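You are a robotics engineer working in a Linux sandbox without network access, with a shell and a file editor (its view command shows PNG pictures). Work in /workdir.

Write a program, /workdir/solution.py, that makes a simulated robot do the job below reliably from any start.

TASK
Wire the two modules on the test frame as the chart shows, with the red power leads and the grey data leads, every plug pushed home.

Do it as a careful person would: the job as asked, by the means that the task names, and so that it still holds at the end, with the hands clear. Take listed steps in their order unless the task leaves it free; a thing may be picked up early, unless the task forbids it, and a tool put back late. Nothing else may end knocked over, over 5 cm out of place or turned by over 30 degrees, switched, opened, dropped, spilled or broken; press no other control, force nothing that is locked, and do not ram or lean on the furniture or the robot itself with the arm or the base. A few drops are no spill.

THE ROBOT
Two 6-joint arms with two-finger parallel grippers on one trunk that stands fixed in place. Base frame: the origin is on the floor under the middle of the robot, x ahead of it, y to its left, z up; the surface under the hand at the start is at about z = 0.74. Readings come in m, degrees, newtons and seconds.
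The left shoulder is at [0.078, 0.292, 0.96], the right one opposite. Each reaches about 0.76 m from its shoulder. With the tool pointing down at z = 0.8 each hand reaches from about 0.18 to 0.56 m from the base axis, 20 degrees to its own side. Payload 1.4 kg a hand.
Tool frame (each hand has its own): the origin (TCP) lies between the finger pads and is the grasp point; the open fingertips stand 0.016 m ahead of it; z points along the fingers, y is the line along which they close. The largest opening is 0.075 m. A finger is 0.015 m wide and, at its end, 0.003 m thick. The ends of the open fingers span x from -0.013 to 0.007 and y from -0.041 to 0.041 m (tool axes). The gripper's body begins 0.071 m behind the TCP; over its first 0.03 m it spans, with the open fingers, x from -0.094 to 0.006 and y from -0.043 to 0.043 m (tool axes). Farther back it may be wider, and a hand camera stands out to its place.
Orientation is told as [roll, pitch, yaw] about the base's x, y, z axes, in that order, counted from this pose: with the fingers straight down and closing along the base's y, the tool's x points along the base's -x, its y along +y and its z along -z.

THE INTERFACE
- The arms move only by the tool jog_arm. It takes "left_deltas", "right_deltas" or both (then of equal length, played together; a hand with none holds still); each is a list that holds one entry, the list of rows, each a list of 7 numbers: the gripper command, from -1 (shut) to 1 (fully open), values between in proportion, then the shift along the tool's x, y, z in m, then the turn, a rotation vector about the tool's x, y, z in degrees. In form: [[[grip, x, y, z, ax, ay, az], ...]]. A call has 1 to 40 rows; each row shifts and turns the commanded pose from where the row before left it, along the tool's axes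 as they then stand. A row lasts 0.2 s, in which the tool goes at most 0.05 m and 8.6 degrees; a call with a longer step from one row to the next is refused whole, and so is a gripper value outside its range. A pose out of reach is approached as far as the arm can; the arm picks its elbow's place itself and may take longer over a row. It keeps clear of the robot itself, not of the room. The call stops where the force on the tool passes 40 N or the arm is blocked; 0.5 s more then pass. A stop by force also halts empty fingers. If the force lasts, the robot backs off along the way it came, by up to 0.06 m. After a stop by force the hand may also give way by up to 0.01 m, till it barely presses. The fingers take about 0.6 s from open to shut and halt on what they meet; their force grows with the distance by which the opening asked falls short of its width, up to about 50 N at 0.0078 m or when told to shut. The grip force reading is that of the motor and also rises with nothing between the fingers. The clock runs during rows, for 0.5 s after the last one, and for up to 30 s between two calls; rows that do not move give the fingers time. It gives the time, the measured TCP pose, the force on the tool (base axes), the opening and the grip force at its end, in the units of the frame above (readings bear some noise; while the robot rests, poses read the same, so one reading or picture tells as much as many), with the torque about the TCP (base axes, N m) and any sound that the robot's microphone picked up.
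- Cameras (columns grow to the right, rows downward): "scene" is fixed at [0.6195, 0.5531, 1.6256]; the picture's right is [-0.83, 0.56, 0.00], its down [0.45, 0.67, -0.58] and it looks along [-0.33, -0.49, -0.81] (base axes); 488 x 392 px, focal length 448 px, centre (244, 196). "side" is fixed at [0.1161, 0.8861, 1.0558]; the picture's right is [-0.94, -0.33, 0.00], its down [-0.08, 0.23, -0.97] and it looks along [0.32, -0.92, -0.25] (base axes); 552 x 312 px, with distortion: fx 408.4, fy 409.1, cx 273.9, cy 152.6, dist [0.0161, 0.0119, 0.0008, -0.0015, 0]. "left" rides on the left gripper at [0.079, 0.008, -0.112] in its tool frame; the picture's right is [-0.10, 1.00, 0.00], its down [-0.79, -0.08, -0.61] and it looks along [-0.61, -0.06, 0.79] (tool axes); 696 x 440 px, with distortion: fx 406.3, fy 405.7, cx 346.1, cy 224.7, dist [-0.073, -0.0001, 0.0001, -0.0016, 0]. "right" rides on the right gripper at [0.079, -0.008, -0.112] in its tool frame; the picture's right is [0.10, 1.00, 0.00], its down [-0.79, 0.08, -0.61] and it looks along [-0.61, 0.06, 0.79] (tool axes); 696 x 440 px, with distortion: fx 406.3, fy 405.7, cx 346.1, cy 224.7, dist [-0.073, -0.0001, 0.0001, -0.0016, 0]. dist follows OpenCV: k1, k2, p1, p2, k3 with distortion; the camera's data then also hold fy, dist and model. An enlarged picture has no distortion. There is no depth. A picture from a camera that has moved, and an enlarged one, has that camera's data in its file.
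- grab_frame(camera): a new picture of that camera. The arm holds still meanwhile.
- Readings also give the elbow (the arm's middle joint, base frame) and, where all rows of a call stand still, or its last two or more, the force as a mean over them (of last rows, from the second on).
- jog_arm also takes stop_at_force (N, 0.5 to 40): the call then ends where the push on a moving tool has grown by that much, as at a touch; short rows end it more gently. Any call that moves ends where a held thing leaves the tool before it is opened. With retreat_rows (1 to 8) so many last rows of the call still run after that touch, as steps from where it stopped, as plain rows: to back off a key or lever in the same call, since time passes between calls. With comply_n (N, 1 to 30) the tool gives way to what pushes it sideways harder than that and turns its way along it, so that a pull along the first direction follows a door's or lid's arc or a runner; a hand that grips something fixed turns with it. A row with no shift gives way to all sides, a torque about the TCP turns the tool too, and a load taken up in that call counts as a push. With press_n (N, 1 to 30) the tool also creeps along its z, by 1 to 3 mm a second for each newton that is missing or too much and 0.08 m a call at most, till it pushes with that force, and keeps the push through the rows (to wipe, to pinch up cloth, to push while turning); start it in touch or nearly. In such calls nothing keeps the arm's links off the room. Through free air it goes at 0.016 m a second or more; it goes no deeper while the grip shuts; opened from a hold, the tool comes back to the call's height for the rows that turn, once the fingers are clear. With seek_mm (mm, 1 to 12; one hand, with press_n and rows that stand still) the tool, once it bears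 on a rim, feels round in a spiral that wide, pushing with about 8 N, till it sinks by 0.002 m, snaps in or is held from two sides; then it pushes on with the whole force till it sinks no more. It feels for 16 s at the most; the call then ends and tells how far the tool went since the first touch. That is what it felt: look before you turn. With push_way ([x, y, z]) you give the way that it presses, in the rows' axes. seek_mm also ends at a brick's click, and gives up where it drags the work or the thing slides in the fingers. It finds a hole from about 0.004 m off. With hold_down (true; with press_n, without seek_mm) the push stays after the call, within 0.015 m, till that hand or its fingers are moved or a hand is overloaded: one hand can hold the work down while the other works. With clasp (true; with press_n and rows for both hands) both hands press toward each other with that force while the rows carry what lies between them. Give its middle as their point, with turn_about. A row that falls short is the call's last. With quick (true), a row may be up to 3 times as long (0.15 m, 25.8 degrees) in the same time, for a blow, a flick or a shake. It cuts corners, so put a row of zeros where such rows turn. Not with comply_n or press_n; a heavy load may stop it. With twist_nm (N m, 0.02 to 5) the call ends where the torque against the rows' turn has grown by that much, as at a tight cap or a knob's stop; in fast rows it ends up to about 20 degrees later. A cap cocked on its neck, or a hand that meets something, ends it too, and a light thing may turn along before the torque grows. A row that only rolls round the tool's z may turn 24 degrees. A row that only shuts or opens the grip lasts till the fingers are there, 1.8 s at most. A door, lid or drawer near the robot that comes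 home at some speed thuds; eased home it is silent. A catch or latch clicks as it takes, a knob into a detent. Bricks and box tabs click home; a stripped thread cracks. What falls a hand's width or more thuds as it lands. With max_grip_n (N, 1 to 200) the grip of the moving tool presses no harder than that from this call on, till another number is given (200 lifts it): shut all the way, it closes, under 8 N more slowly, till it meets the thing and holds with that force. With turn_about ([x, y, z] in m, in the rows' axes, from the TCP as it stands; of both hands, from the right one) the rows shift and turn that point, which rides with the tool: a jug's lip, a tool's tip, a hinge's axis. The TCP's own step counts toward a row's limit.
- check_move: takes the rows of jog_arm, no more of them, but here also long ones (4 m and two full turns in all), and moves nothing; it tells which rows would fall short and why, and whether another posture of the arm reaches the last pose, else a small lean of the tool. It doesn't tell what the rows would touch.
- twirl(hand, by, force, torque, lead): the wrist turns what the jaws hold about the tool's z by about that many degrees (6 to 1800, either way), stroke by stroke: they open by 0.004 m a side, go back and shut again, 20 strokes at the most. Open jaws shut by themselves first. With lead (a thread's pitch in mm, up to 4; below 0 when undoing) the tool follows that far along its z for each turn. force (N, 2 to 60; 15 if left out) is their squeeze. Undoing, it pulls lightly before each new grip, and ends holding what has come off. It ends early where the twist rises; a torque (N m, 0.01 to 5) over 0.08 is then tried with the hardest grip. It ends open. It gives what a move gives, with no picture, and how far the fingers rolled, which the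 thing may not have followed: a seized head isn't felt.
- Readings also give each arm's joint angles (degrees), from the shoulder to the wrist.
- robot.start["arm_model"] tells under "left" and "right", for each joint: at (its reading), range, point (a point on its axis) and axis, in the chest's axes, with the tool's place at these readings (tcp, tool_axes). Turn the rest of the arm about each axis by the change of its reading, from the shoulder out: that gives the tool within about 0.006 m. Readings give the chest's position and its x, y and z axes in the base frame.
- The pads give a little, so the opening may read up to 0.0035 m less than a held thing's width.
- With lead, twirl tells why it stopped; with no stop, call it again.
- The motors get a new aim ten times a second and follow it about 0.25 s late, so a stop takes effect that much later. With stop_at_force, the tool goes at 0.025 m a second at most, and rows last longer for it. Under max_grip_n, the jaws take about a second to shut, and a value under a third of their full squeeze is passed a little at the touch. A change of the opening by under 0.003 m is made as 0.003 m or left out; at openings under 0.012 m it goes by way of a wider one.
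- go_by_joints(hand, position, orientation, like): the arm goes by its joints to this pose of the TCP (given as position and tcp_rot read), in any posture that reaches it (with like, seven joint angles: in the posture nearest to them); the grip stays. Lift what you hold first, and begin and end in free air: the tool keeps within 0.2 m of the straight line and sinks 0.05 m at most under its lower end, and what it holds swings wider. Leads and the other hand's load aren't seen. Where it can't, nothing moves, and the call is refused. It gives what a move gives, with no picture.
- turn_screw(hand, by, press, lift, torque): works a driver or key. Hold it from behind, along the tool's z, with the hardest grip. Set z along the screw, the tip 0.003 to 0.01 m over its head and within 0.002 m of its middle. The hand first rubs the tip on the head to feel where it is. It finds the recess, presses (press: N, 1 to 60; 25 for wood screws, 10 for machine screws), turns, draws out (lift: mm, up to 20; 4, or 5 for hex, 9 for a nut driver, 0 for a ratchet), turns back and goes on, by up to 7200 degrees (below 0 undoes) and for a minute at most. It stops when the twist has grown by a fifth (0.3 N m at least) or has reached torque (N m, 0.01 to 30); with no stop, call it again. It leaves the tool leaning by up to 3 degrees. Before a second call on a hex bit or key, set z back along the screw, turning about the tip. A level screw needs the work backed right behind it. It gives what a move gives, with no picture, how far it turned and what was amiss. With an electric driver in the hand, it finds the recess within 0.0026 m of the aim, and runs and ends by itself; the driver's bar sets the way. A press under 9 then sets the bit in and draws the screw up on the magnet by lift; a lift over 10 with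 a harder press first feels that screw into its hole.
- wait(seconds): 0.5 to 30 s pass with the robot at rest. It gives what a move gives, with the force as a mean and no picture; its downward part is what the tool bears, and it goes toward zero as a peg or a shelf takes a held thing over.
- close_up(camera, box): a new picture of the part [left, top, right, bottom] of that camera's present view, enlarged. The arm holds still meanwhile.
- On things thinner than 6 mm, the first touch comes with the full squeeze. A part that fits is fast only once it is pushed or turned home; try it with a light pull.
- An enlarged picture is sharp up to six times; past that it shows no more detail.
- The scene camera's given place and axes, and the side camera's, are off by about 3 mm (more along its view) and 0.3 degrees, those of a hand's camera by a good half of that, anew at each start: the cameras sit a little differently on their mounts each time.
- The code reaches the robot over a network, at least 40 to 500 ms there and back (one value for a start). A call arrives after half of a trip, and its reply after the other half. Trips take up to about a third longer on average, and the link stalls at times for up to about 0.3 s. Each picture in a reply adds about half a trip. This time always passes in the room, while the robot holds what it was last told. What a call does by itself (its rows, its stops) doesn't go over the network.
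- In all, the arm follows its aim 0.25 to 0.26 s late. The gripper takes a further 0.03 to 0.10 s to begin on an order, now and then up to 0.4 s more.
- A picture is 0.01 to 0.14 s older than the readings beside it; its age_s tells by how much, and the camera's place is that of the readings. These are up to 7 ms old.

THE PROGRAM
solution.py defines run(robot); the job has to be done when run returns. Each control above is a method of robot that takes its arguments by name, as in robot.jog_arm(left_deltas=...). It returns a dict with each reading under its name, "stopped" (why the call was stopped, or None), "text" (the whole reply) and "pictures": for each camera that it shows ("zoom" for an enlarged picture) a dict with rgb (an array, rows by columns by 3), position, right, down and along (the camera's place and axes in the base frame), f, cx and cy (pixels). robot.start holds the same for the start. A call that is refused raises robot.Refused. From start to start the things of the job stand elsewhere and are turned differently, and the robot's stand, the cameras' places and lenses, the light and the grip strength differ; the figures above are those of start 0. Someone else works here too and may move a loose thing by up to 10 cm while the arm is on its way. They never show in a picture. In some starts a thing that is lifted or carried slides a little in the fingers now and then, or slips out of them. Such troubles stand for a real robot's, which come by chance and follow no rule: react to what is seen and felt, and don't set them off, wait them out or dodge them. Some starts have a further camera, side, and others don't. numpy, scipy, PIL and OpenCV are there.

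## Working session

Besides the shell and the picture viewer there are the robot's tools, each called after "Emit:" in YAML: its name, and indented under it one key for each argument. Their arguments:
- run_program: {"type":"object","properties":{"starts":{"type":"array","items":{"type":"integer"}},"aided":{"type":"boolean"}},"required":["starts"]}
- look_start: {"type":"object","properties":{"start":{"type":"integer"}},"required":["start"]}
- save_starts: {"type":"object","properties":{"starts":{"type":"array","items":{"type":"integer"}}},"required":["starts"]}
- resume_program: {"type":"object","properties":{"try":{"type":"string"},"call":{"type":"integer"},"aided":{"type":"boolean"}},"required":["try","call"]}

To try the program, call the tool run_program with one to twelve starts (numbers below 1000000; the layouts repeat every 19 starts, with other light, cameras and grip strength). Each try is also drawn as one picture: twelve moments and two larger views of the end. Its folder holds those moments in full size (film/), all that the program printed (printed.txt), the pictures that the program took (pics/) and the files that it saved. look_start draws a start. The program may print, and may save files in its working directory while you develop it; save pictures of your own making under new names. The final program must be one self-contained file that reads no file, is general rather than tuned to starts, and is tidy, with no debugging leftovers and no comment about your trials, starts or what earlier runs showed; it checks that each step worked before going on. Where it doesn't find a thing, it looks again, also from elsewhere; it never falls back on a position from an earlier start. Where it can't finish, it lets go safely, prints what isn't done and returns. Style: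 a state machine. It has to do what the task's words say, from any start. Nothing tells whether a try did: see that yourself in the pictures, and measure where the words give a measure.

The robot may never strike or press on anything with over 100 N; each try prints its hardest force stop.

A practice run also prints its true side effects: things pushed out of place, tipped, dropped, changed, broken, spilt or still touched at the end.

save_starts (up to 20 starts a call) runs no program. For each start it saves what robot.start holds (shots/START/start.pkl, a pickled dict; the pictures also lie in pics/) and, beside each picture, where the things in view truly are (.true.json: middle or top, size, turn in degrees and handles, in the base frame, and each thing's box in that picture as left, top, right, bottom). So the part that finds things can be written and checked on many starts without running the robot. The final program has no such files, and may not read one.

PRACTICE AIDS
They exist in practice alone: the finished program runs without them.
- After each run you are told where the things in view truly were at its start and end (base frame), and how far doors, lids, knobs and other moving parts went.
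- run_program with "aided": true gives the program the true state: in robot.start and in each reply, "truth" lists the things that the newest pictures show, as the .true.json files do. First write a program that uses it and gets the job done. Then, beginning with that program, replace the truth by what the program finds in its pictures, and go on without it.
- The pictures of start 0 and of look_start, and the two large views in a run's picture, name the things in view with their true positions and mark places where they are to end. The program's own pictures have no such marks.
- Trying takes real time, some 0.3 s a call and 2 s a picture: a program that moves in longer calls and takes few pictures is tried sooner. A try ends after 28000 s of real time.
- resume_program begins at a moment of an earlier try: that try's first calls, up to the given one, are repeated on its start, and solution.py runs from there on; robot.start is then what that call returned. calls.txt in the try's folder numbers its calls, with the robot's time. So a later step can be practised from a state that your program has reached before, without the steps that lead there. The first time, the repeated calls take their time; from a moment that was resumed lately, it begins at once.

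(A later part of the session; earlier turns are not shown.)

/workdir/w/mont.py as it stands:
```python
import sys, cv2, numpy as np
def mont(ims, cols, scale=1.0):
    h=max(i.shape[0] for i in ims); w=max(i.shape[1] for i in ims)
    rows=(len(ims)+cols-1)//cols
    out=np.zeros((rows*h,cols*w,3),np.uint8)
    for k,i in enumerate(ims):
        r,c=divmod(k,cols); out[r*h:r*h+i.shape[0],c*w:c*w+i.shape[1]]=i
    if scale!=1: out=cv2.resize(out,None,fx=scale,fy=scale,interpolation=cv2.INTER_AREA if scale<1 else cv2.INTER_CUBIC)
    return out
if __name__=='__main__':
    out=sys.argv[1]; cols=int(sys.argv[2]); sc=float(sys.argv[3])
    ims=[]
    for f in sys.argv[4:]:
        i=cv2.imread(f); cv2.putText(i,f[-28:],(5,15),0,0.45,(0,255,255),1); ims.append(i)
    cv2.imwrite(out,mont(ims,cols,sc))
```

View /workdir/w/a.png

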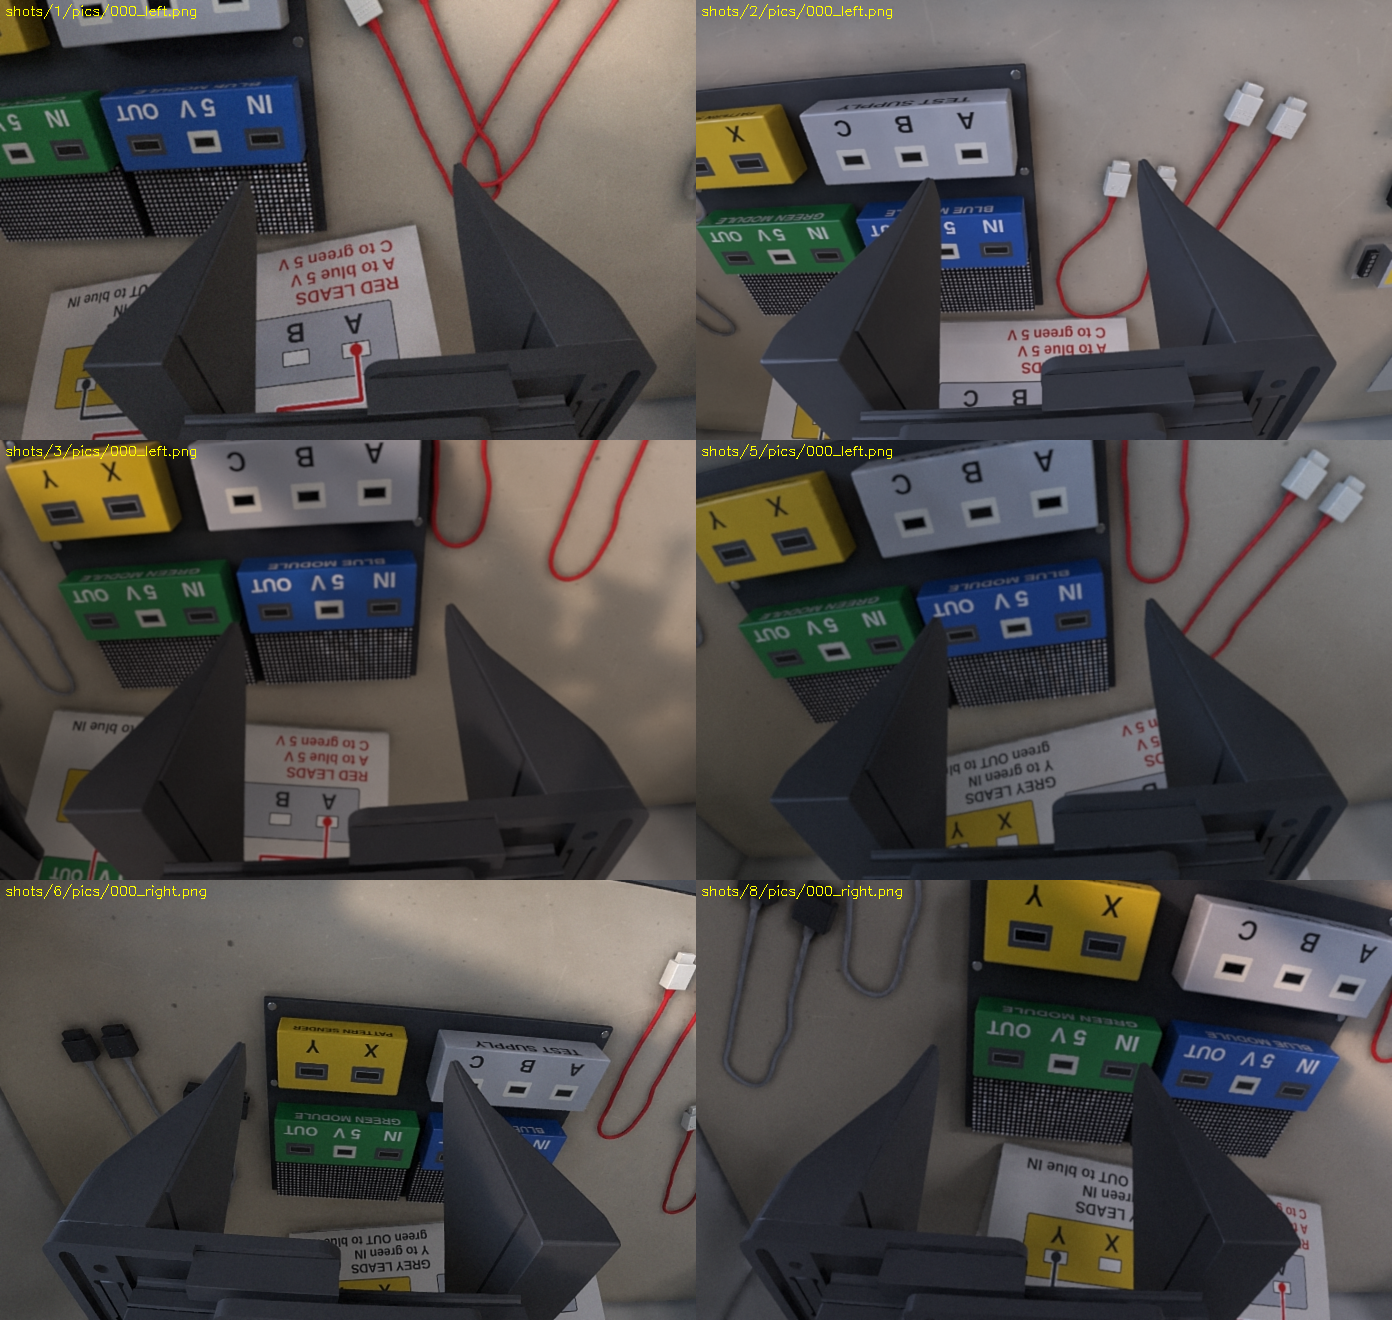

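```bash
cd /workdir; cat > solution.py <<'E'
import numpy as np, pickle, os, sys
from scipy.spatial.transform import Rotation as Rot
R0=np.diag([-1.,1,-1])
def rot(rpy): return Rot.from_euler('xyz',rpy,degrees=True).as_matrix()@R0
def run(robot):
    print(os.getcwd(), os.listdir('.'), os.path.exists('/workdir/w/mont.py'), sys.version)
    st=robot.start
    log=[]
    def move(h,p,rpy,g=1,still=0):
        nonlocal st
        p0=np.array(st[h+'_position']);Ra=rot(st[h+'_tcp_rot']);Rb=rot(rpy)
        rv=Rot.from_matrix(Ra.T@Rb).as_rotvec()
        n=int(max(1,np.ceil(np.linalg.norm(p-p0)/0.03),np.ceil(np.degrees(np.linalg.norm(rv))/7)))
        rows=[];R=Ra
        for i in range(n):
            rows.append([g,*(R.T@(p-p0)/n),*np.degrees(rv/n)]);R=R@Rot.from_rotvec(rv/n).as_matrix()
        rows+=[[g,0,0,0,0,0,0]]*still
        st=robot.jog_arm(**{h+'_deltas':[[list(map(float,r)) for r in rows]]})
        print('want',p,rpy,'got',st[h+'_position'],st[h+'_tcp_rot'],st[h+'_ft_force'],st['stopped'],list(st['pictures']),st['clock'])
        log.append(st)
    def pic(c,box=None):
        r=robot.grab_frame(camera=c) if box is None else robot.close_up(camera=c,box=box)
        log.append(r)
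        for k,p in r['pictures'].items(): print(k,{a:(b if a!='rgb' else b.shape) for a,b in p.items()})
        return r
    move('right',np.array([.32,-.25,.95]),[0,0,0])
    print(st['text'])
    move('right',np.array([.32,-.25,.95]),[0,0,0])
    move('right',np.array([.32,-.25,.95]),[0,0,0])
    move('left',np.array([.30,.36,.80]),[0,0,0])
    move('left',np.array([.30,.36,.80]),[0,0,0])
    r=pic('left');print(r['text'])
    r=pic('left',[200,50,500,250]);print(r['text'])
    move('left',np.array([.31,.36,.80]),[0,30,0])
    pic('left');pic('side');pic('scene')
    pic('side',[150,100,450,300])
    move('left',np.array([.35,.2,.90]),[0,0,0])
    move('left',np.array([.42,.05,.90]),[0,25,0])
    pic('left');pic('left',[174,0,522,220])
    move('left',np.array([.42,.05,.85]),[0,0,0])
    pic('left');pic('left',[174,0,522,220])
    move('left',np.array([.40,.08,.86]),[0,-50,0])
    move('left',np.array([.40,.08,.86]),[0,-50,0])
    pic('left');pic('side');pic('scene');pic('right')
    pickle.dump(log,open('log.pkl','wb'))
E
```

```text
(no output)
```

Emit:
run_program:
  starts: [0]
  aided: true

```text
start 0: the program ran to its end; ended at 21 s after 25 calls; force stops 0; side effects: none; picture: runs/002_start0/film.png
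truly, at the start (base frame, m): red power lead middle [0.411, 0.375, 0.743]; power plug middle [0.296, 0.388, 0.746], turned -86.0 degrees; power plug middle [0.299, 0.346, 0.746], turned -86.0 degrees; red power lead middle [0.39, 0.228, 0.743]; power plug middle [0.293, 0.249, 0.746], turned -116.0 degrees; power plug middle [0.274, 0.212, 0.746], turned -116.0 degrees; grey data lead middle [0.495, -0.204, 0.743]; data plug middle [0.387, -0.182, 0.746], turned -99.0 degrees; data plug middle [0.381, -0.223, 0.746], turned -99.0 degrees; grey data lead middle [0.336, -0.208, 0.744]; data plug middle [0.247, -0.153, 0.746], turned -64.0 degrees; data plug middle [0.266, -0.19, 0.746], turned -64.0 degrees; wiring chart middle [0.71, -0.032, 0.873], turned -102.0 degrees
truly, at the end (base frame, m): red power lead middle [0.411, 0.375, 0.743]; power plug middle [0.296, 0.388, 0.746], turned -86.0 degrees; power plug middle [0.299, 0.346, 0.746], turned -86.0 degrees; red power lead middle [0.39, 0.228, 0.743]; power plug middle [0.293, 0.249, 0.746], turned -116.0 degrees; power plug middle [0.274, 0.212, 0.746], turned -116.0 degrees; grey data lead middle [0.495, -0.204, 0.743]; data plug middle [0.387, -0.182, 0.746], turned -99.0 degrees; data plug middle [0.381, -0.223, 0.746], turned -99.0 degrees; grey data lead middle [0.336, -0.208, 0.744]; data plug middle [0.247, -0.153, 0.746], turned -64.0 degrees; data plug middle [0.266, -0.19, 0.746], turned -64.0 degrees; wiring chart middle [0.71, -0.032, 0.873], turned -102.0 degrees
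73, 1.0277]), 'right': array([ 0.093 ,  0.9955, -0.0217]), 'down': array([ 0.9177, -0.0772,  0.3897]), 'along': array([ 0.3863, -0.0563, -0.9207]), 'f': 778.8, 'cx': 342.6, 'cy': 449.6, 'age_s': 0.111, 'rgb': (441, 696, 3)}
want [0.42 0.05 0.85] [0, 0, 0] got [0.4213, 0.0484, 0.8511] [-0.2, 0.3, -0.3] [-6.3, 4.1, -0.2] None [] 16.0
left {'position': array([0.3422, 0.0566, 0.9639]), 'right': array([ 0.1036,  0.9946, -0.005 ]), 'down': array([ 0.7898, -0.0792,  0.6082]), 'along': array([ 0.6045, -0.067 , -0.7938]), 'f': 406.3, 'cx': 346.1, 'cy': 224.7, 'fy': 405.7, 'dist': array([-0.073 , -0.0001,  0.0001, -0.0016,  0.    ]), 'model': 'radial', 'age_s': 0.119, 'rgb': (440, 696, 3)}
zoom {'position': array([0.3422, 0.0566, 0.9639]), 'right': array([ 0.1036,  0.9946, -0.0051]), 'down': array([ 0.7898, -0.0792,  0.6082]), 'along': array([ 0.6045, -0.067 , -0.7938]), 'f': 778.8, 'cx': 342.6, 'cy': 449.6, 'age_s': 0.088, 'rgb': (441, 696, 3)}
want [0.4  0.08 0.86] [0, -50, 0] got [0.4004, 0.079, 0.8584] [-0.3, -50.1, 0.4] [2.3, -3.1, -1.0] None [] 18.8
want [0.4  0.08 0.86] [0, -50, 0] got [0.3999, 0.0801, 0.8601] [-0.1, -50.2, 0.2] [2.3, -0.8, -0.8] None [] 19.7
left {'position': array([0.2628, 0.0871, 0.8707]), 'right': array([0.0596, 0.9955, 0.0736]), 'down': array([ 0.0336, -0.0758,  0.9966]), 'along': array([ 0.9977, -0.057 , -0.0379]), 'f': 406.3, 'cx': 346.1, 'cy': 224.7, 'fy': 405.7, 'dist': array([-0.073 , -0.0001,  0.0001, -0.0016,  0.    ]), 'model': 'radial', 'age_s': 0.094, 'rgb': (440, 696, 3)}
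side {'position': array([0.1161, 0.8861, 1.0558]), 'right': array([-0.9449, -0.3275,  0.    ]), 'down': array([-0.081 ,  0.2339, -0.9689]), 'along': array([ 0.3173, -0.9155, -0.2475]), 'f': 408.4, 'cx': 273.9, 'cy': 152.6, 'fy': 409.1, 'dist': array([ 0.0161,  0.0119,  0.0008, -0.0015,  0.    ]), 'model': 'radial', 'age_s': 0.114, 'rgb': (312, 552, 3)}
scene {'position': array([0.6195, 0.5531, 1.6256]), 'right': array([-0.8311,  0.5561,  0.    ]), 'down': array([ 0.4511,  0.6742, -0.5848]), 'along': array([-0.3252, -0.486 , -0.8112]), 'f': 448.5, 'cx': 244.0, 'cy': 196.0, 'age_s': 0.104, 'rgb': (392, 488, 3)}
right {'position': array([ 0.2399, -0.2599,  1.0624]), 'right': array([-0.099 ,  0.9951,  0.0031]), 'down': array([0.788 , 0.0765, 0.611 ]), 'along': array([ 0.6077,  0.0629, -0.7916]), 'f': 406.3, 'cx': 346.1, 'cy': 224.7, 'fy': 405.7, 'dist': array([-0.073 , -0.0001,  0.0001, -0.0016,  0.    ]), 'model': 'radial', 'age_s': 0.115, 'rgb': (440, 696, 3)}
```

```bash
cd /workdir; ls -R runs/002_start0 | head -80; grep -v "^left {\|^zoom {\|^side {\|^scene {\|^right {" runs/002_start0/printed.txt | cut -c1-400; cat runs/002_start0/calls.txt | cut -c1-200
```

```text
runs/002_start0:
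calls.txt
film
film.png
log.pkl
pics
printed.txt
solution.py

runs/002_start0/film:
00_0s.png
01_0s.png
02_6s.png
03_6s.png
04_10s.png
05_10s.png
06_16s.png
07_16s.png
08_20s.png
09_20s.png
10_21s.png
11_21s.png

runs/002_start0/pics:
000_left.json
000_left.png
000_right.json
000_right.png
000_scene.json
000_scene.png
000_side.json
000_side.png
007_left.json
007_left.png
008_zoom.json
008_zoom.png
010_left.json
010_left.png
011_side.json
011_side.png
012_scene.json
012_scene.png
013_zoom.json
013_zoom.png
016_left.json
016_left.png
017_zoom.json
017_zoom.png
020_left.json
020_left.png
021_zoom.json
021_zoom.png
024_left.json
024_left.png
025_side.json
025_side.png
026_scene.json
026_scene.png
027_right.json
027_right.png
/workdir/runs/002_start0 ['.link', 'solution.py', 'printed.txt', 'pics'] True 3.13.15 (main, Aug  5 2026, 12:25:43) [GCC 15.3.0]
want [ 0.32 -0.25  0.95] [0, 0, 0] got [0.3196, -0.2517, 0.9489] [-0.5, 0.0, -0.1] [5.0, 2.2, 1.3] None [] 1.9
clock: 1.9
left_position: [0.2814, 0.1781, 1.0254]
left_tcp_rot: [0.1, 0.4, -0.2]
left_ft_force: [-1.1, 0.1, -0.3]
left_ft_torque: [-0.02, -0.01, -0.01]
left_opening: 0.075
left_gripper_force: 0.1
left_joint angles: [24.6, 5.5, 0.0, 88.6, 86.4, 89.9, 24.4]
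left_elbow: [0.1011, 0.281, 1.223]
right_position: [0.3196, -0.2517, 0.9489]
right_tcp_rot: [-0.5, 0.0, -0.1]
right_ft_force: [5.0, 2.2, 1.3]
right_ft_torque: [-0.05, -0.01, -0.08]
right_opening: 0.075
right_gripper_force: 0.0
right_joint angles: [9.3, 8.1, 0.0, 103.0, 68.9, 90.5, 9.4]
right_elbow: [0.1171, -0.291, 1.2209]
right joints allow a turn about the tool's z of: [110.0, -130.0]
chest position: [0.0, -0.0001, 0.9599]
chest axes: [[1.0, 0.0, 0.0], [0.0, 1.0, 0.0], [0.0, 0.0, 1.0]]
want [ 0.32 -0.25  0.95] [0, 0, 0] got [0.3203, -0.2495, 0.9502] [0.3, -0.1, -0.1] [5.0, 0.6, 1.2] None [] 2.8
want [ 0.32 -0.25  0.95] [0, 0, 0] got [0.3195, -0.2495, 0.9496] [0.1, 0.0, 0.2] [4.6, 1.1, 0.8] None [] 3.7
want [0.3  0.36 0.8 ] [0, 0, 0] got [0.2998, 0.3616, 0.8016] [0.2, 0.1, 0.2] [-0.3, -0.5, 1.4] None [] 6.4
want [0.3  0.36 0.8 ] [0, 0, 0] got [0.3007, 0.3601, 0.7997] [0.2, 0.0, -0.1] [0.7, 1.4, 1.3] None [] 7.2
taken
2.14 times; it has an f, cx and cy of its own
want [0.31 0.36 0.8 ] [0, 30, 0] got [0.3083, 0.3589, 0.7991] [-0.6, 29.7, -0.5] [-3.9, 0.0, 1.1] None [] 9.5
want [0.35 0.2  0.9 ] [0, 0, 0] got [0.3523, 0.1992, 0.8986] [-0.1, 0.5, 0.1] [-3.8, 1.4, -0.9] None [] 12.6
want [0.42 0.05 0.9 ] [0, 25, 0] got [0.3899, 0.1105, 0.8989] [0.2, 14.9, 0.2] [-5.4, 2.4, -1.0] None [] 14.1
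want [0.42 0.05 0.85] [0, 0, 0] got [0.4213, 0.0484, 0.8511] [-0.2, 0.3, -0.3] [-6.3, 4.1, -0.2] None [] 16.0
want [0.4  0.08 0.86] [0, -50, 0] got [0.4004, 0.079, 0.8584] [-0.3, -50.1, 0.4] [2.3, -3.1, -1.0] None [] 18.8
want [0.4  0.08 0.86] [0, -50, 0] got [0.3999, 0.0801, 0.8601] [-0.1, -50.2, 0.2] [2.3, -0.8, -0.8] None [] 19.7
1 1.9 s jog_arm
2 2.8 s jog_arm
3 3.7 s jog_arm
4 6.4 s jog_arm
5 7.2 s jog_arm
6 7.4 s grab_frame
7 7.7 s close_up
8 9.5 s jog_arm
9 9.7 s grab_frame
10 9.9 s grab_frame
11 10.2 s grab_frame
12 10.4 s close_up
13 12.6 s jog_arm
14 14.1 s jog_arm
15 14.3 s grab_frame
16 14.6 s close_up
17 16.0 s jog_arm
18 16.2 s grab_frame
19 16.4 s close_up
20 18.8 s jog_arm
21 19.7 s jog_arm
22 19.9 s grab_frame
23 20.1 s grab_frame
24 20.4 s grab_frame
25 20.7 s grab_frame
```

```bash
cd /workdir; P=runs/002_start0/pics; python3 w/mont.py w/a.png 2 1 $P/007_left.png $P/008_zoom.png $P/010_left.png $P/013_zoom.png $P/017_zoom.png $P/021_zoom.png $P/024_left.png $P/025_side.png; python3 -c "
import pickle
L=pickle.load(open('runs/002_start0/log.pkl','rb'))
print(L[5].keys()); print(L[5]['truth']); print(L[4].keys(), L[4].get('truth'))
"
```

```text
dict_keys(['stopped', 'text', 'taken', 'truth', 'pictures'])
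[{'name': 'red power lead', 'centre': [0.411, 0.375, 0.743], 'corners': [[0.315, 0.39, 0.746], [0.318, 0.348, 0.746], [0.496, 0.367, 0.742], [0.495, 0.395, 0.742]], 'top_z': 0.747}, {'name': 'power plug', 'centre': [0.296, 0.388, 0.746], 'size': [0.02, 0.013, 0.042], 'yaw': -86.0, 'tilt': 90, 'foot_top_z': [0.74, 0.753]}, {'name': 'power plug', 'centre': [0.299, 0.346, 0.746], 'size': [0.02, 0.013, 0.042], 'yaw': -86.0, 'tilt': 90, 'foot_top_z': [0.74, 0.753]}, {'name': 'red power lead', 'centre': [0.39, 0.228, 0.743], 'corners': [[0.31, 0.241, 0.746], [0.291, 0.203, 0.746], [0.473, 0.217, 0.742], [0.472, 0.245, 0.742]], 'top_z': 0.747}, {'name': 'power plug', 'centre': [0.293, 0.249, 0.746], 'size': [0.02, 0.013, 0.042], 'yaw': -116.0, 'tilt': 90, 'foot_top_z': [0.74, 0.753]}, {'name': 'power plug', 'centre': [0.274, 0.212, 0.746], 'size': [0.02, 0.013, 0.042], 'yaw': -116.0, 'tilt': 90, 'foot_top_z': [0.74, 0.753]}, {'name': 'grey data lead', 'centre': [0.495, -0.204, 0.743], 'corners': [[0.4, -0.226, 0.746], [0.566, -0.224, 0.742], [0.571, -0.18, 0.742], [0.406, -0.185, 0.746]], 'top_z': 0.747}, {'name': 'data plug', 'centre': [0.387, -0.182, 0.746], 'size': [0.026, 0.013, 0.042], 'yaw': -99.0, 'tilt': 90, 'foot_top_z': [0.74, 0.753]}, {'name': 'data plug', 'centre': [0.381, -0.223, 0.746], 'size': [0.026, 0.013, 0.042], 'yaw': -99.0, 'tilt': 90, 'foot_top_z': [0.74, 0.753]}, {'name': 'grey data lead', 'centre': [0.336, -0.208, 0.744], 'corners': [[0.264, -0.144, 0.746], [0.368, -0.287, 0.742], [0.386, -0.272, 0.742], [0.284, -0.139, 0.746]], 'top_z': 0.747}, {'name': 'data plug', 'centre': [0.247, -0.153, 0.746], 'size': [0.026, 0.013, 0.042], 'yaw': -64.0, 'tilt': 90, 'foot_top_z': [0.74, 0.753]}, {'name': 'data plug', 'centre': [0.266, -0.19, 0.746], 'size': [0.026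, 0.013, 0.042], 'yaw': -64.0, 'tilt': 90, 'foot_top_z': [0.74, 0.753]}, {'name': 'relay', 'centre': [0.355, 0.545, 0.752], 'size': [0.019, 0.023, 0.024], 'yaw': -89.0, 'tilt': 0, 'foot_top_z': [0.74, 0.764]}, {'name': 'hub board', 'centre': [0.435, 0.625, 0.75], 'size': [0.14, 0.04, 0.02], 'yaw': -87.0, 'tilt': 0, 'foot_top_z': [0.74, 0.76]}, {'name': 'power supply', 'centre': [0.525, 0.625, 0.755], 'size': [0.15, 0.048, 0.03], 'yaw': -87.0, 'tilt': 0, 'foot_top_z': [0.74, 0.77]}]
dict_keys(['stopped', 'text', 'clock', 'left_position', 'left_tcp_rot', 'left_ft_force', 'left_ft_torque', 'left_opening', 'left_gripper_force', 'left_joint angles', 'left_elbow', 'right_position', 'right_tcp_rot', 'right_ft_force', 'right_ft_torque', 'right_opening', 'right_gripper_force', 'right_joint angles', 'right_elbow', "left joints allow a turn about the tool's z of", 'chest position', 'chest axes', 'truth', 'pictures']) [{'name': 'red power lead', 'centre': [0.411, 0.375, 0.743], 'corners': [[0.315, 0.39, 0.746], [0.318, 0.348, 0.746], [0.496, 0.367, 0.742], [0.495, 0.395, 0.742]], 'top_z': 0.747}, {'name': 'power plug', 'centre': [0.296, 0.388, 0.746], 'size': [0.02, 0.013, 0.042], 'yaw': -86.0, 'tilt': 90, 'foot_top_z': [0.74, 0.753]}, {'name': 'power plug', 'centre': [0.299, 0.346, 0.746], 'size': [0.02, 0.013, 0.042], 'yaw': -86.0, 'tilt': 90, 'foot_top_z': [0.74, 0.753]}, {'name': 'red power lead', 'centre': [0.39, 0.228, 0.743], 'corners': [[0.31, 0.241, 0.746], [0.291, 0.203, 0.746], [0.473, 0.217, 0.742], [0.472, 0.245, 0.742]], 'top_z': 0.747}, {'name': 'power plug', 'centre': [0.293, 0.249, 0.746], 'size': [0.02, 0.013, 0.042], 'yaw': -116.0, 'tilt': 90, 'foot_top_z': [0.74, 0.753]}, {'name': 'power plug', 'centre': [0.274, 0.212, 0.746], 'size': [0.02, 0.013, 0.042], 'yaw':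 -116.0, 'tilt': 90, 'foot_top_z': [0.74, 0.753]}, {'name': 'grey data lead', 'centre': [0.495, -0.204, 0.743], 'corners': [[0.4, -0.226, 0.746], [0.566, -0.224, 0.742], [0.571, -0.18, 0.742], [0.406, -0.185, 0.746]], 'top_z': 0.747}, {'name': 'data plug', 'centre': [0.387, -0.182, 0.746], 'size': [0.026, 0.013, 0.042], 'yaw': -99.0, 'tilt': 90, 'foot_top_z': [0.74, 0.753]}, {'name': 'data plug', 'centre': [0.381, -0.223, 0.746], 'size': [0.026, 0.013, 0.042], 'yaw': -99.0, 'tilt': 90, 'foot_top_z': [0.74, 0.753]}, {'name': 'grey data lead', 'centre': [0.336, -0.208, 0.744], 'corners': [[0.264, -0.144, 0.746], [0.368, -0.287, 0.742], [0.386, -0.272, 0.742], [0.284, -0.139, 0.746]], 'top_z': 0.747}, {'name': 'data plug', 'centre': [0.247, -0.153, 0.746], 'size': [0.026, 0.013, 0.042], 'yaw': -64.0, 'tilt': 90, 'foot_top_z': [0.74, 0.753]}, {'name': 'data plug', 'centre': [0.266, -0.19, 0.746], 'size': [0.026, 0.013, 0.042], 'yaw': -64.0, 'tilt': 90, 'foot_top_z': [0.74, 0.753]}, {'name': 'hub board', 'centre': [0.435, 0.625, 0.75], 'size': [0.14, 0.04, 0.02], 'yaw': -87.0, 'tilt': 0, 'foot_top_z': [0.74, 0.76]}, {'name': 'power supply', 'centre': [0.525, 0.625, 0.755], 'size': [0.15, 0.048, 0.03], 'yaw': -87.0, 'tilt': 0, 'foot_top_z': [0.74, 0.77]}]
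```

View /workdir/w/a.png

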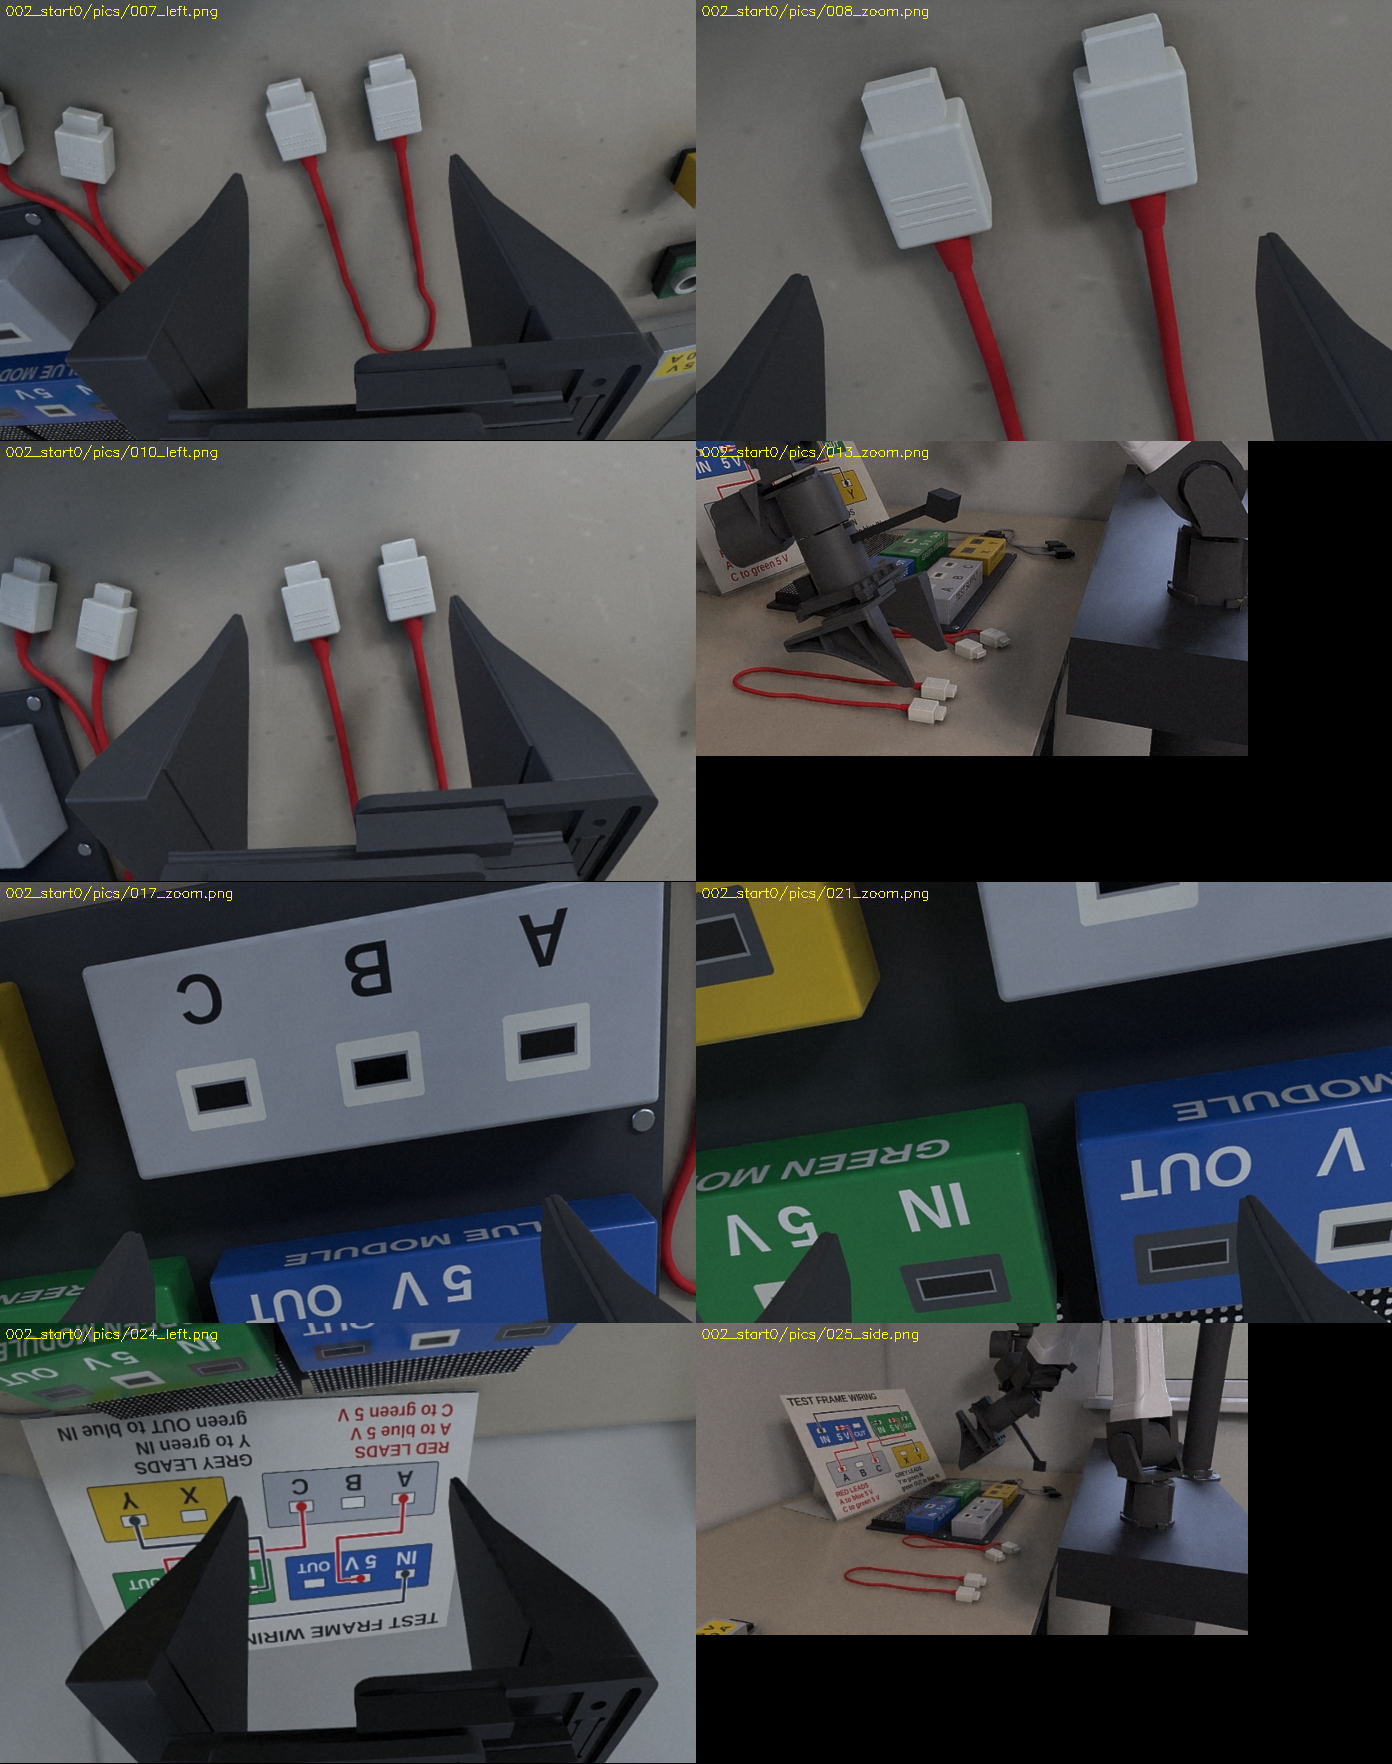

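```bash
cd /workdir; cat > w/kin.py <<'E'
import numpy as np, pickle
from scipy.spatial.transform import Rotation as Rot
R0=np.diag([-1.,1,-1])
def rot(rpy): return Rot.from_euler('xyz',rpy,degrees=True).as_matrix()@R0
def rv2m(v):
    t=np.linalg.norm(v)
    if t<1e-12: return np.eye(3)
    k=v/t;K=np.array([[0,-k[2],k[1]],[k[2],0,-k[0]],[-k[1],k[0],0]])
    return np.eye(3)+np.sin(t)*K+(1-np.cos(t))*K@K
class Arm:
    def __init__(s,st,h):
        m=st['arm_model'][h];J=[0,1,3,4,5,6]
        s.at=np.array(m['at'])[J];s.rng=np.array(m['range'])[J]
        c=np.array(st['chest position'])
        s.pt=np.array(m['point'])[J]+c;s.ax=np.array(m['axis'])[J];s.ax/=np.linalg.norm(s.ax,axis=1)[:,None]
        s.tcp=np.array(m['tcp'])+c;s.R=np.array(m['tool_axes']).T
    def fk(s,q):
        R=np.eye(3);t=np.zeros(3);P=[];A=[]
        for i in range(6):
            p=R@s.pt[i]+t;a=R@s.ax[i];P.append(p);A.append(a)
            Q=rv2m(a*np.radians(q[i]-s.at[i]));R=Q@R;t=Q@(t-p)+p
        return R@s.tcp+t,R@s.R,np.array(P),np.array(A)
    def ik(s,p,R,q0=None,it=60):
        q=np.array(s.at if q0 is None else q0,float)
        for _ in range(it):
            x,Q,P,A=s.fk(q)
            e=np.r_[p-x,0.2*Rot.from_matrix(R@Q.T).as_rotvec()]
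            if np.linalg.norm(e)<1e-5: break
            J=np.vstack([np.cross(A,x-P).T,0.2*A.T])
            d=np.degrees(np.linalg.solve(J.T@J+1e-5*np.eye(6),J.T@e))
            q+=d*min(1,20/np.abs(d).max())
        marg=np.minimum(q-s.rng[:,0],s.rng[:,1]-q)
        return q,np.linalg.norm(e),marg.min()
E
python3 -c "
import sys;sys.path.insert(0,'w')
from kin import *
np.set_printoptions(precision=3,suppress=True,linewidth=200)
st=pickle.load(open('shots/0/start.pkl','rb'))
a=Arm(st,'left')
L=pickle.load(open('runs/002_start0/log.pkl','rb'))
for r in L:
    if 'left_position' in r:
        q=np.array(r['left_joint angles'])[[0,1,3,4,5,6]]
        x,Q,P,A=a.fk(q);print(q,x-r['left_position'],np.degrees(Rot.from_matrix(Q.T@rot(r['left_tcp_rot'])).as_rotvec()))
print('max lean at pick by x (rows) and y (cols), yaw 0')
for x in [.18,.22,.26,.3,.34,.38,.42,.46,.5]:
    row=[]
    for y in [0,.1,.2,.3,.4]:
        b=-99;q=None
        for p in range(0,70,2):
            q,e,m=a.ik(np.array([x,y,.757]),rot([0,p,0]),q)
            if e<1e-3 and m>1: b=p
        row.append(b)
    print(x,row)
print('insertion')
for x in [.3,.36,.42,.48]:
  for y in [.2,.1,0,-.1,-.2]:
    for p in [-50]:
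        q,e,m=a.ik(np.array([x,y,.81]),rot([0,p,0]));print(x,y,p,q.round(),round(e,4),m.round())
"
```

```text
[24.6  5.5 88.6 86.4 89.9 24.4] [-0.  0. -0.] [ 0.015 -0.097  0.003]
[24.6  5.5 88.6 86.4 89.9 24.4] [-0.  0. -0.] [ 0.015 -0.097  0.003]
[24.6  5.5 88.6 86.4 89.9 24.4] [-0.  0. -0.] [ 0.015 -0.097  0.003]
[-12.1  18.3 127.4  34.3  90.2 -12. ] [ 0. -0.  0.] [-0.005  0.057 -0.098]
[-11.8  18.7 127.5  33.8  90.2 -11.9] [-0. -0. -0.] [-0.005 -0.043  0.002]
[-9.2 46.5 95.3 67.6 94.2 -8.4] [ 0.  0. -0.] [0.005 0.032 0.042]
[16.6 20.1 99.6 60.8 89.8 16.7] [ 0. -0.  0.] [ 0.052 -0.037  0.003]
[24.6 49.9 56.1 87.7 84.  24. ] [-0. -0. -0.] [ 0.022 -0.032 -0.048]
[31.8 51.8 59.3 69.  89.7 31.5] [-0. -0. -0.] [-0.004  0.058  0.002]
[ 42.5  14.1 129.5  -5.  121.2  30.7] [ 0. -0.  0.] [-0.014 -0.014 -0.005]
[ 42.5  13.7 129.7  -4.9 121.4  30.5] [ 0. -0. -0.] [ 0.068  0.062 -0.025]
max lean at pick by x (rows) and y (cols), yaw 0
0.18 [60, 68, 68, 68, 68]
0.22 [52, 62, 68, 68, 68]
0.26 [44, 54, 58, 62, 58]
0.3 [36, 46, 50, 52, 50]
0.34 [28, 38, 42, 44, 42]
0.38 [18, 28, 34, 36, 34]
0.42 [10, 20, 26, 28, 26]
0.46 [0, 12, 18, 20, 18]
0.5 [-99, 2, 10, 12, 10]
insertion
0.3 0.2 -50 [ 35.  -5. 169. -28. 116.  25.] 0.0 6.0
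0.3 0.1 -50 [ 55.   9. 151. -14. 129.  42.] 0.0 24.0
0.3 0 -50 [ 65.  24. 127.   2. 134.  54.] 0.0 44.0
0.3 -0.1 -50 [ 71.  40.  99.  20. 136.  61.] 0.0 42.0
0.3 -0.2 -50 [ 74.  62.  57.  44. 138.  66.] 0.0 40.0
0.36 0.2 -50 [ 26.   6. 159. -32. 110.  18.] 0.0 16.0
0.36 0.1 -50 [ 45.  16. 143. -19. 123.  33.] 0.0 32.0
0.36 0 -50 [ 56.  28. 122.  -3. 130.  44.] 0.0 48.0
0.36 -0.1 -50 [ 63.  43.  93.  15. 133.  52.] 0.0 45.0
0.36 -0.2 -50 [ 68.  66.  49.  41. 135.  58.] 0.0 43.0
0.42 0.2 -50 [ 21.  16. 146. -30. 106.  14.] 0.0 29.0
0.42 0.1 -50 [ 37.  23. 133. -19. 118.  26.] 0.0 42.0
0.42 0 -50 [ 49.  34. 113.  -4. 125.  36.] 0.0 53.0
0.42 -0.1 -50 [ 57.  48.  85.  14. 130.  45.] 0.0 48.0
0.42 -0.2 -50 [ 62.  76.  30.  45. 133.  51.] 0.0 28.0
0.48 0.2 -50 [ 17.  24. 132. -25. 103.  11.] 0.0 43.0
0.48 0.1 -50 [ 32.  30. 120. -16. 114.  22.] 0.0 55.0
0.48 0 -50 [ 43.  40. 101.  -3. 122.  31.] 0.0 56.0
0.48 -0.1 -50 [ 51.  55.  72.  16. 127.  39.] 0.0 51.0
0.48 -0.2 -50 [ 57.  86.  11.  50. 130.  45.] 0.0238 9.0
```

```bash
cd /workdir; cat > w/dev.py <<'E'
import numpy as np, pickle, sys
sys.path.insert(0,'/workdir/w')
from kin import *
class Dev:
    def __init__(s,robot):
        s.r=robot;s.st=robot.start;s.log=[];s.g={'left':1,'right':1}
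    def rows(s,h,p,Rb,g,step=0.03):
        p=np.array(p,float);p0=np.array(s.st[h+'_position']);Ra=rot(s.st[h+'_tcp_rot'])
        rv=Rot.from_matrix(Ra.T@Rb).as_rotvec()
        n=int(max(1,np.ceil(np.linalg.norm(p-p0)/step),np.ceil(np.degrees(np.linalg.norm(rv))/7)))
        rows=[];R=Ra
        for i in range(n):
            rows.append([g,*(R.T@(p-p0)/n),*np.degrees(rv/n)]);R=R@rv2m(rv/n)
        return [list(map(float,r)) for r in rows]
    def jog(s,h,rows,**kw):
        s.st=s.r.jog_arm(**{h+'_deltas':[rows]},**kw)
    def move(s,h,p,rpy,g=None,still=0,step=0.03,quiet=False,**kw):
        if g is not None: s.g[h]=g
        R=rot(rpy) if np.ndim(rpy)==1 else rpy
        s.jog(h,s.rows(h,p,R,s.g[h],step)+[[float(s.g[h]),0,0,0,0,0,0]]*still,**kw)
        st=s.st
        if not quiet: print(h,'want',np.round(p,4),'got',st[h+'_position'],st[h+'_tcp_rot'],'F',st[h+'_ft_force'],'op',st[h+'_opening'],st[h+'_gripper_force'],st['stopped'])
    def pic(s,c,box=None,tag=''):
        r=s.r.grab_frame(camera=c) if box is None else s.r.close_up(camera=c,box=[int(b) for b in box])
        p=list(r['pictures'].values())[0]
        s.log.append(dict(cam=c,box=box,pic=p,st={k:v for k,v in s.st.items() if k!='pictures'},truth=r.get('truth'),tag=tag))
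        return p
    def save(s): pickle.dump(s.log,open('log.pkl','wb'))
E
cat > solution.py <<'E'
import sys; sys.path.insert(0,'/workdir/w')
from dev import *
def run(robot):
    d=Dev(robot);rng=np.random.default_rng(1)
    d.move('right',[.28,-.36,.98],[0,0,0]);d.move('left',[.28,.36,.98],[0,0,0])
    for c in ('scene','side'):
        if c in robot.start['pictures']:
            p=d.pic(c)
            q=np.array([.42,.0,.77])-p['position'];z=q@p['along'];u=p['cx']+p['f']*(q@p['right'])/z;v=p['cy']+p['f']*(q@p['down'])/z
            w=p['f']*.22/z;H,W=p['rgb'].shape[:2]
            d.pic(c,[max(0,u-w),max(0,v-w*H/W),min(W,u+w),min(H,v+w*H/W)])
    for h,s in (('left',1),('right',-1)):
        arm=Arm(robot.start,h)
        poses=[([.33,.12,.95],[0,10,0]),([.33,.05,.90],[0,15,0]),([.36,.0,.86],[0,15,0]),([.40,.08,.85],[0,15,0]),([.36,.2,.85],[0,20,-30]),([.33,.22,.9],[-20,10,0]),
               ([.3,.15,.9],[0,10,-60]),([.38,.15,.9],[0,0,40]),([.42,.0,.9],[0,-20,0]),([.42,.05,.87],[0,-35,0]),([.42,.05,.85],[0,-50,0]),([.42,-.05,.85],[0,-50,0]),([.35,.0,.86],[0,-50,0]),([.35,.1,.86],[0,-50,10]),([.42,.1,.86],[0,-45,-15]),([.33,.12,.95],[0,10,0])]
        for p,r in poses:
            p=np.array(p)*[1,s,1];r=np.array(r)*[s,1,s]
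            q,e,m=arm.ik(p,rot(r))
            if e>1e-3 or m<0: print('skip',p,r);continue
            d.move(h,p,r,still=1);d.pic(h)
        d.move(h,[.28,.36*s,.98],[0,0,0])
    d.save()
E
```

```text
(no output)
```

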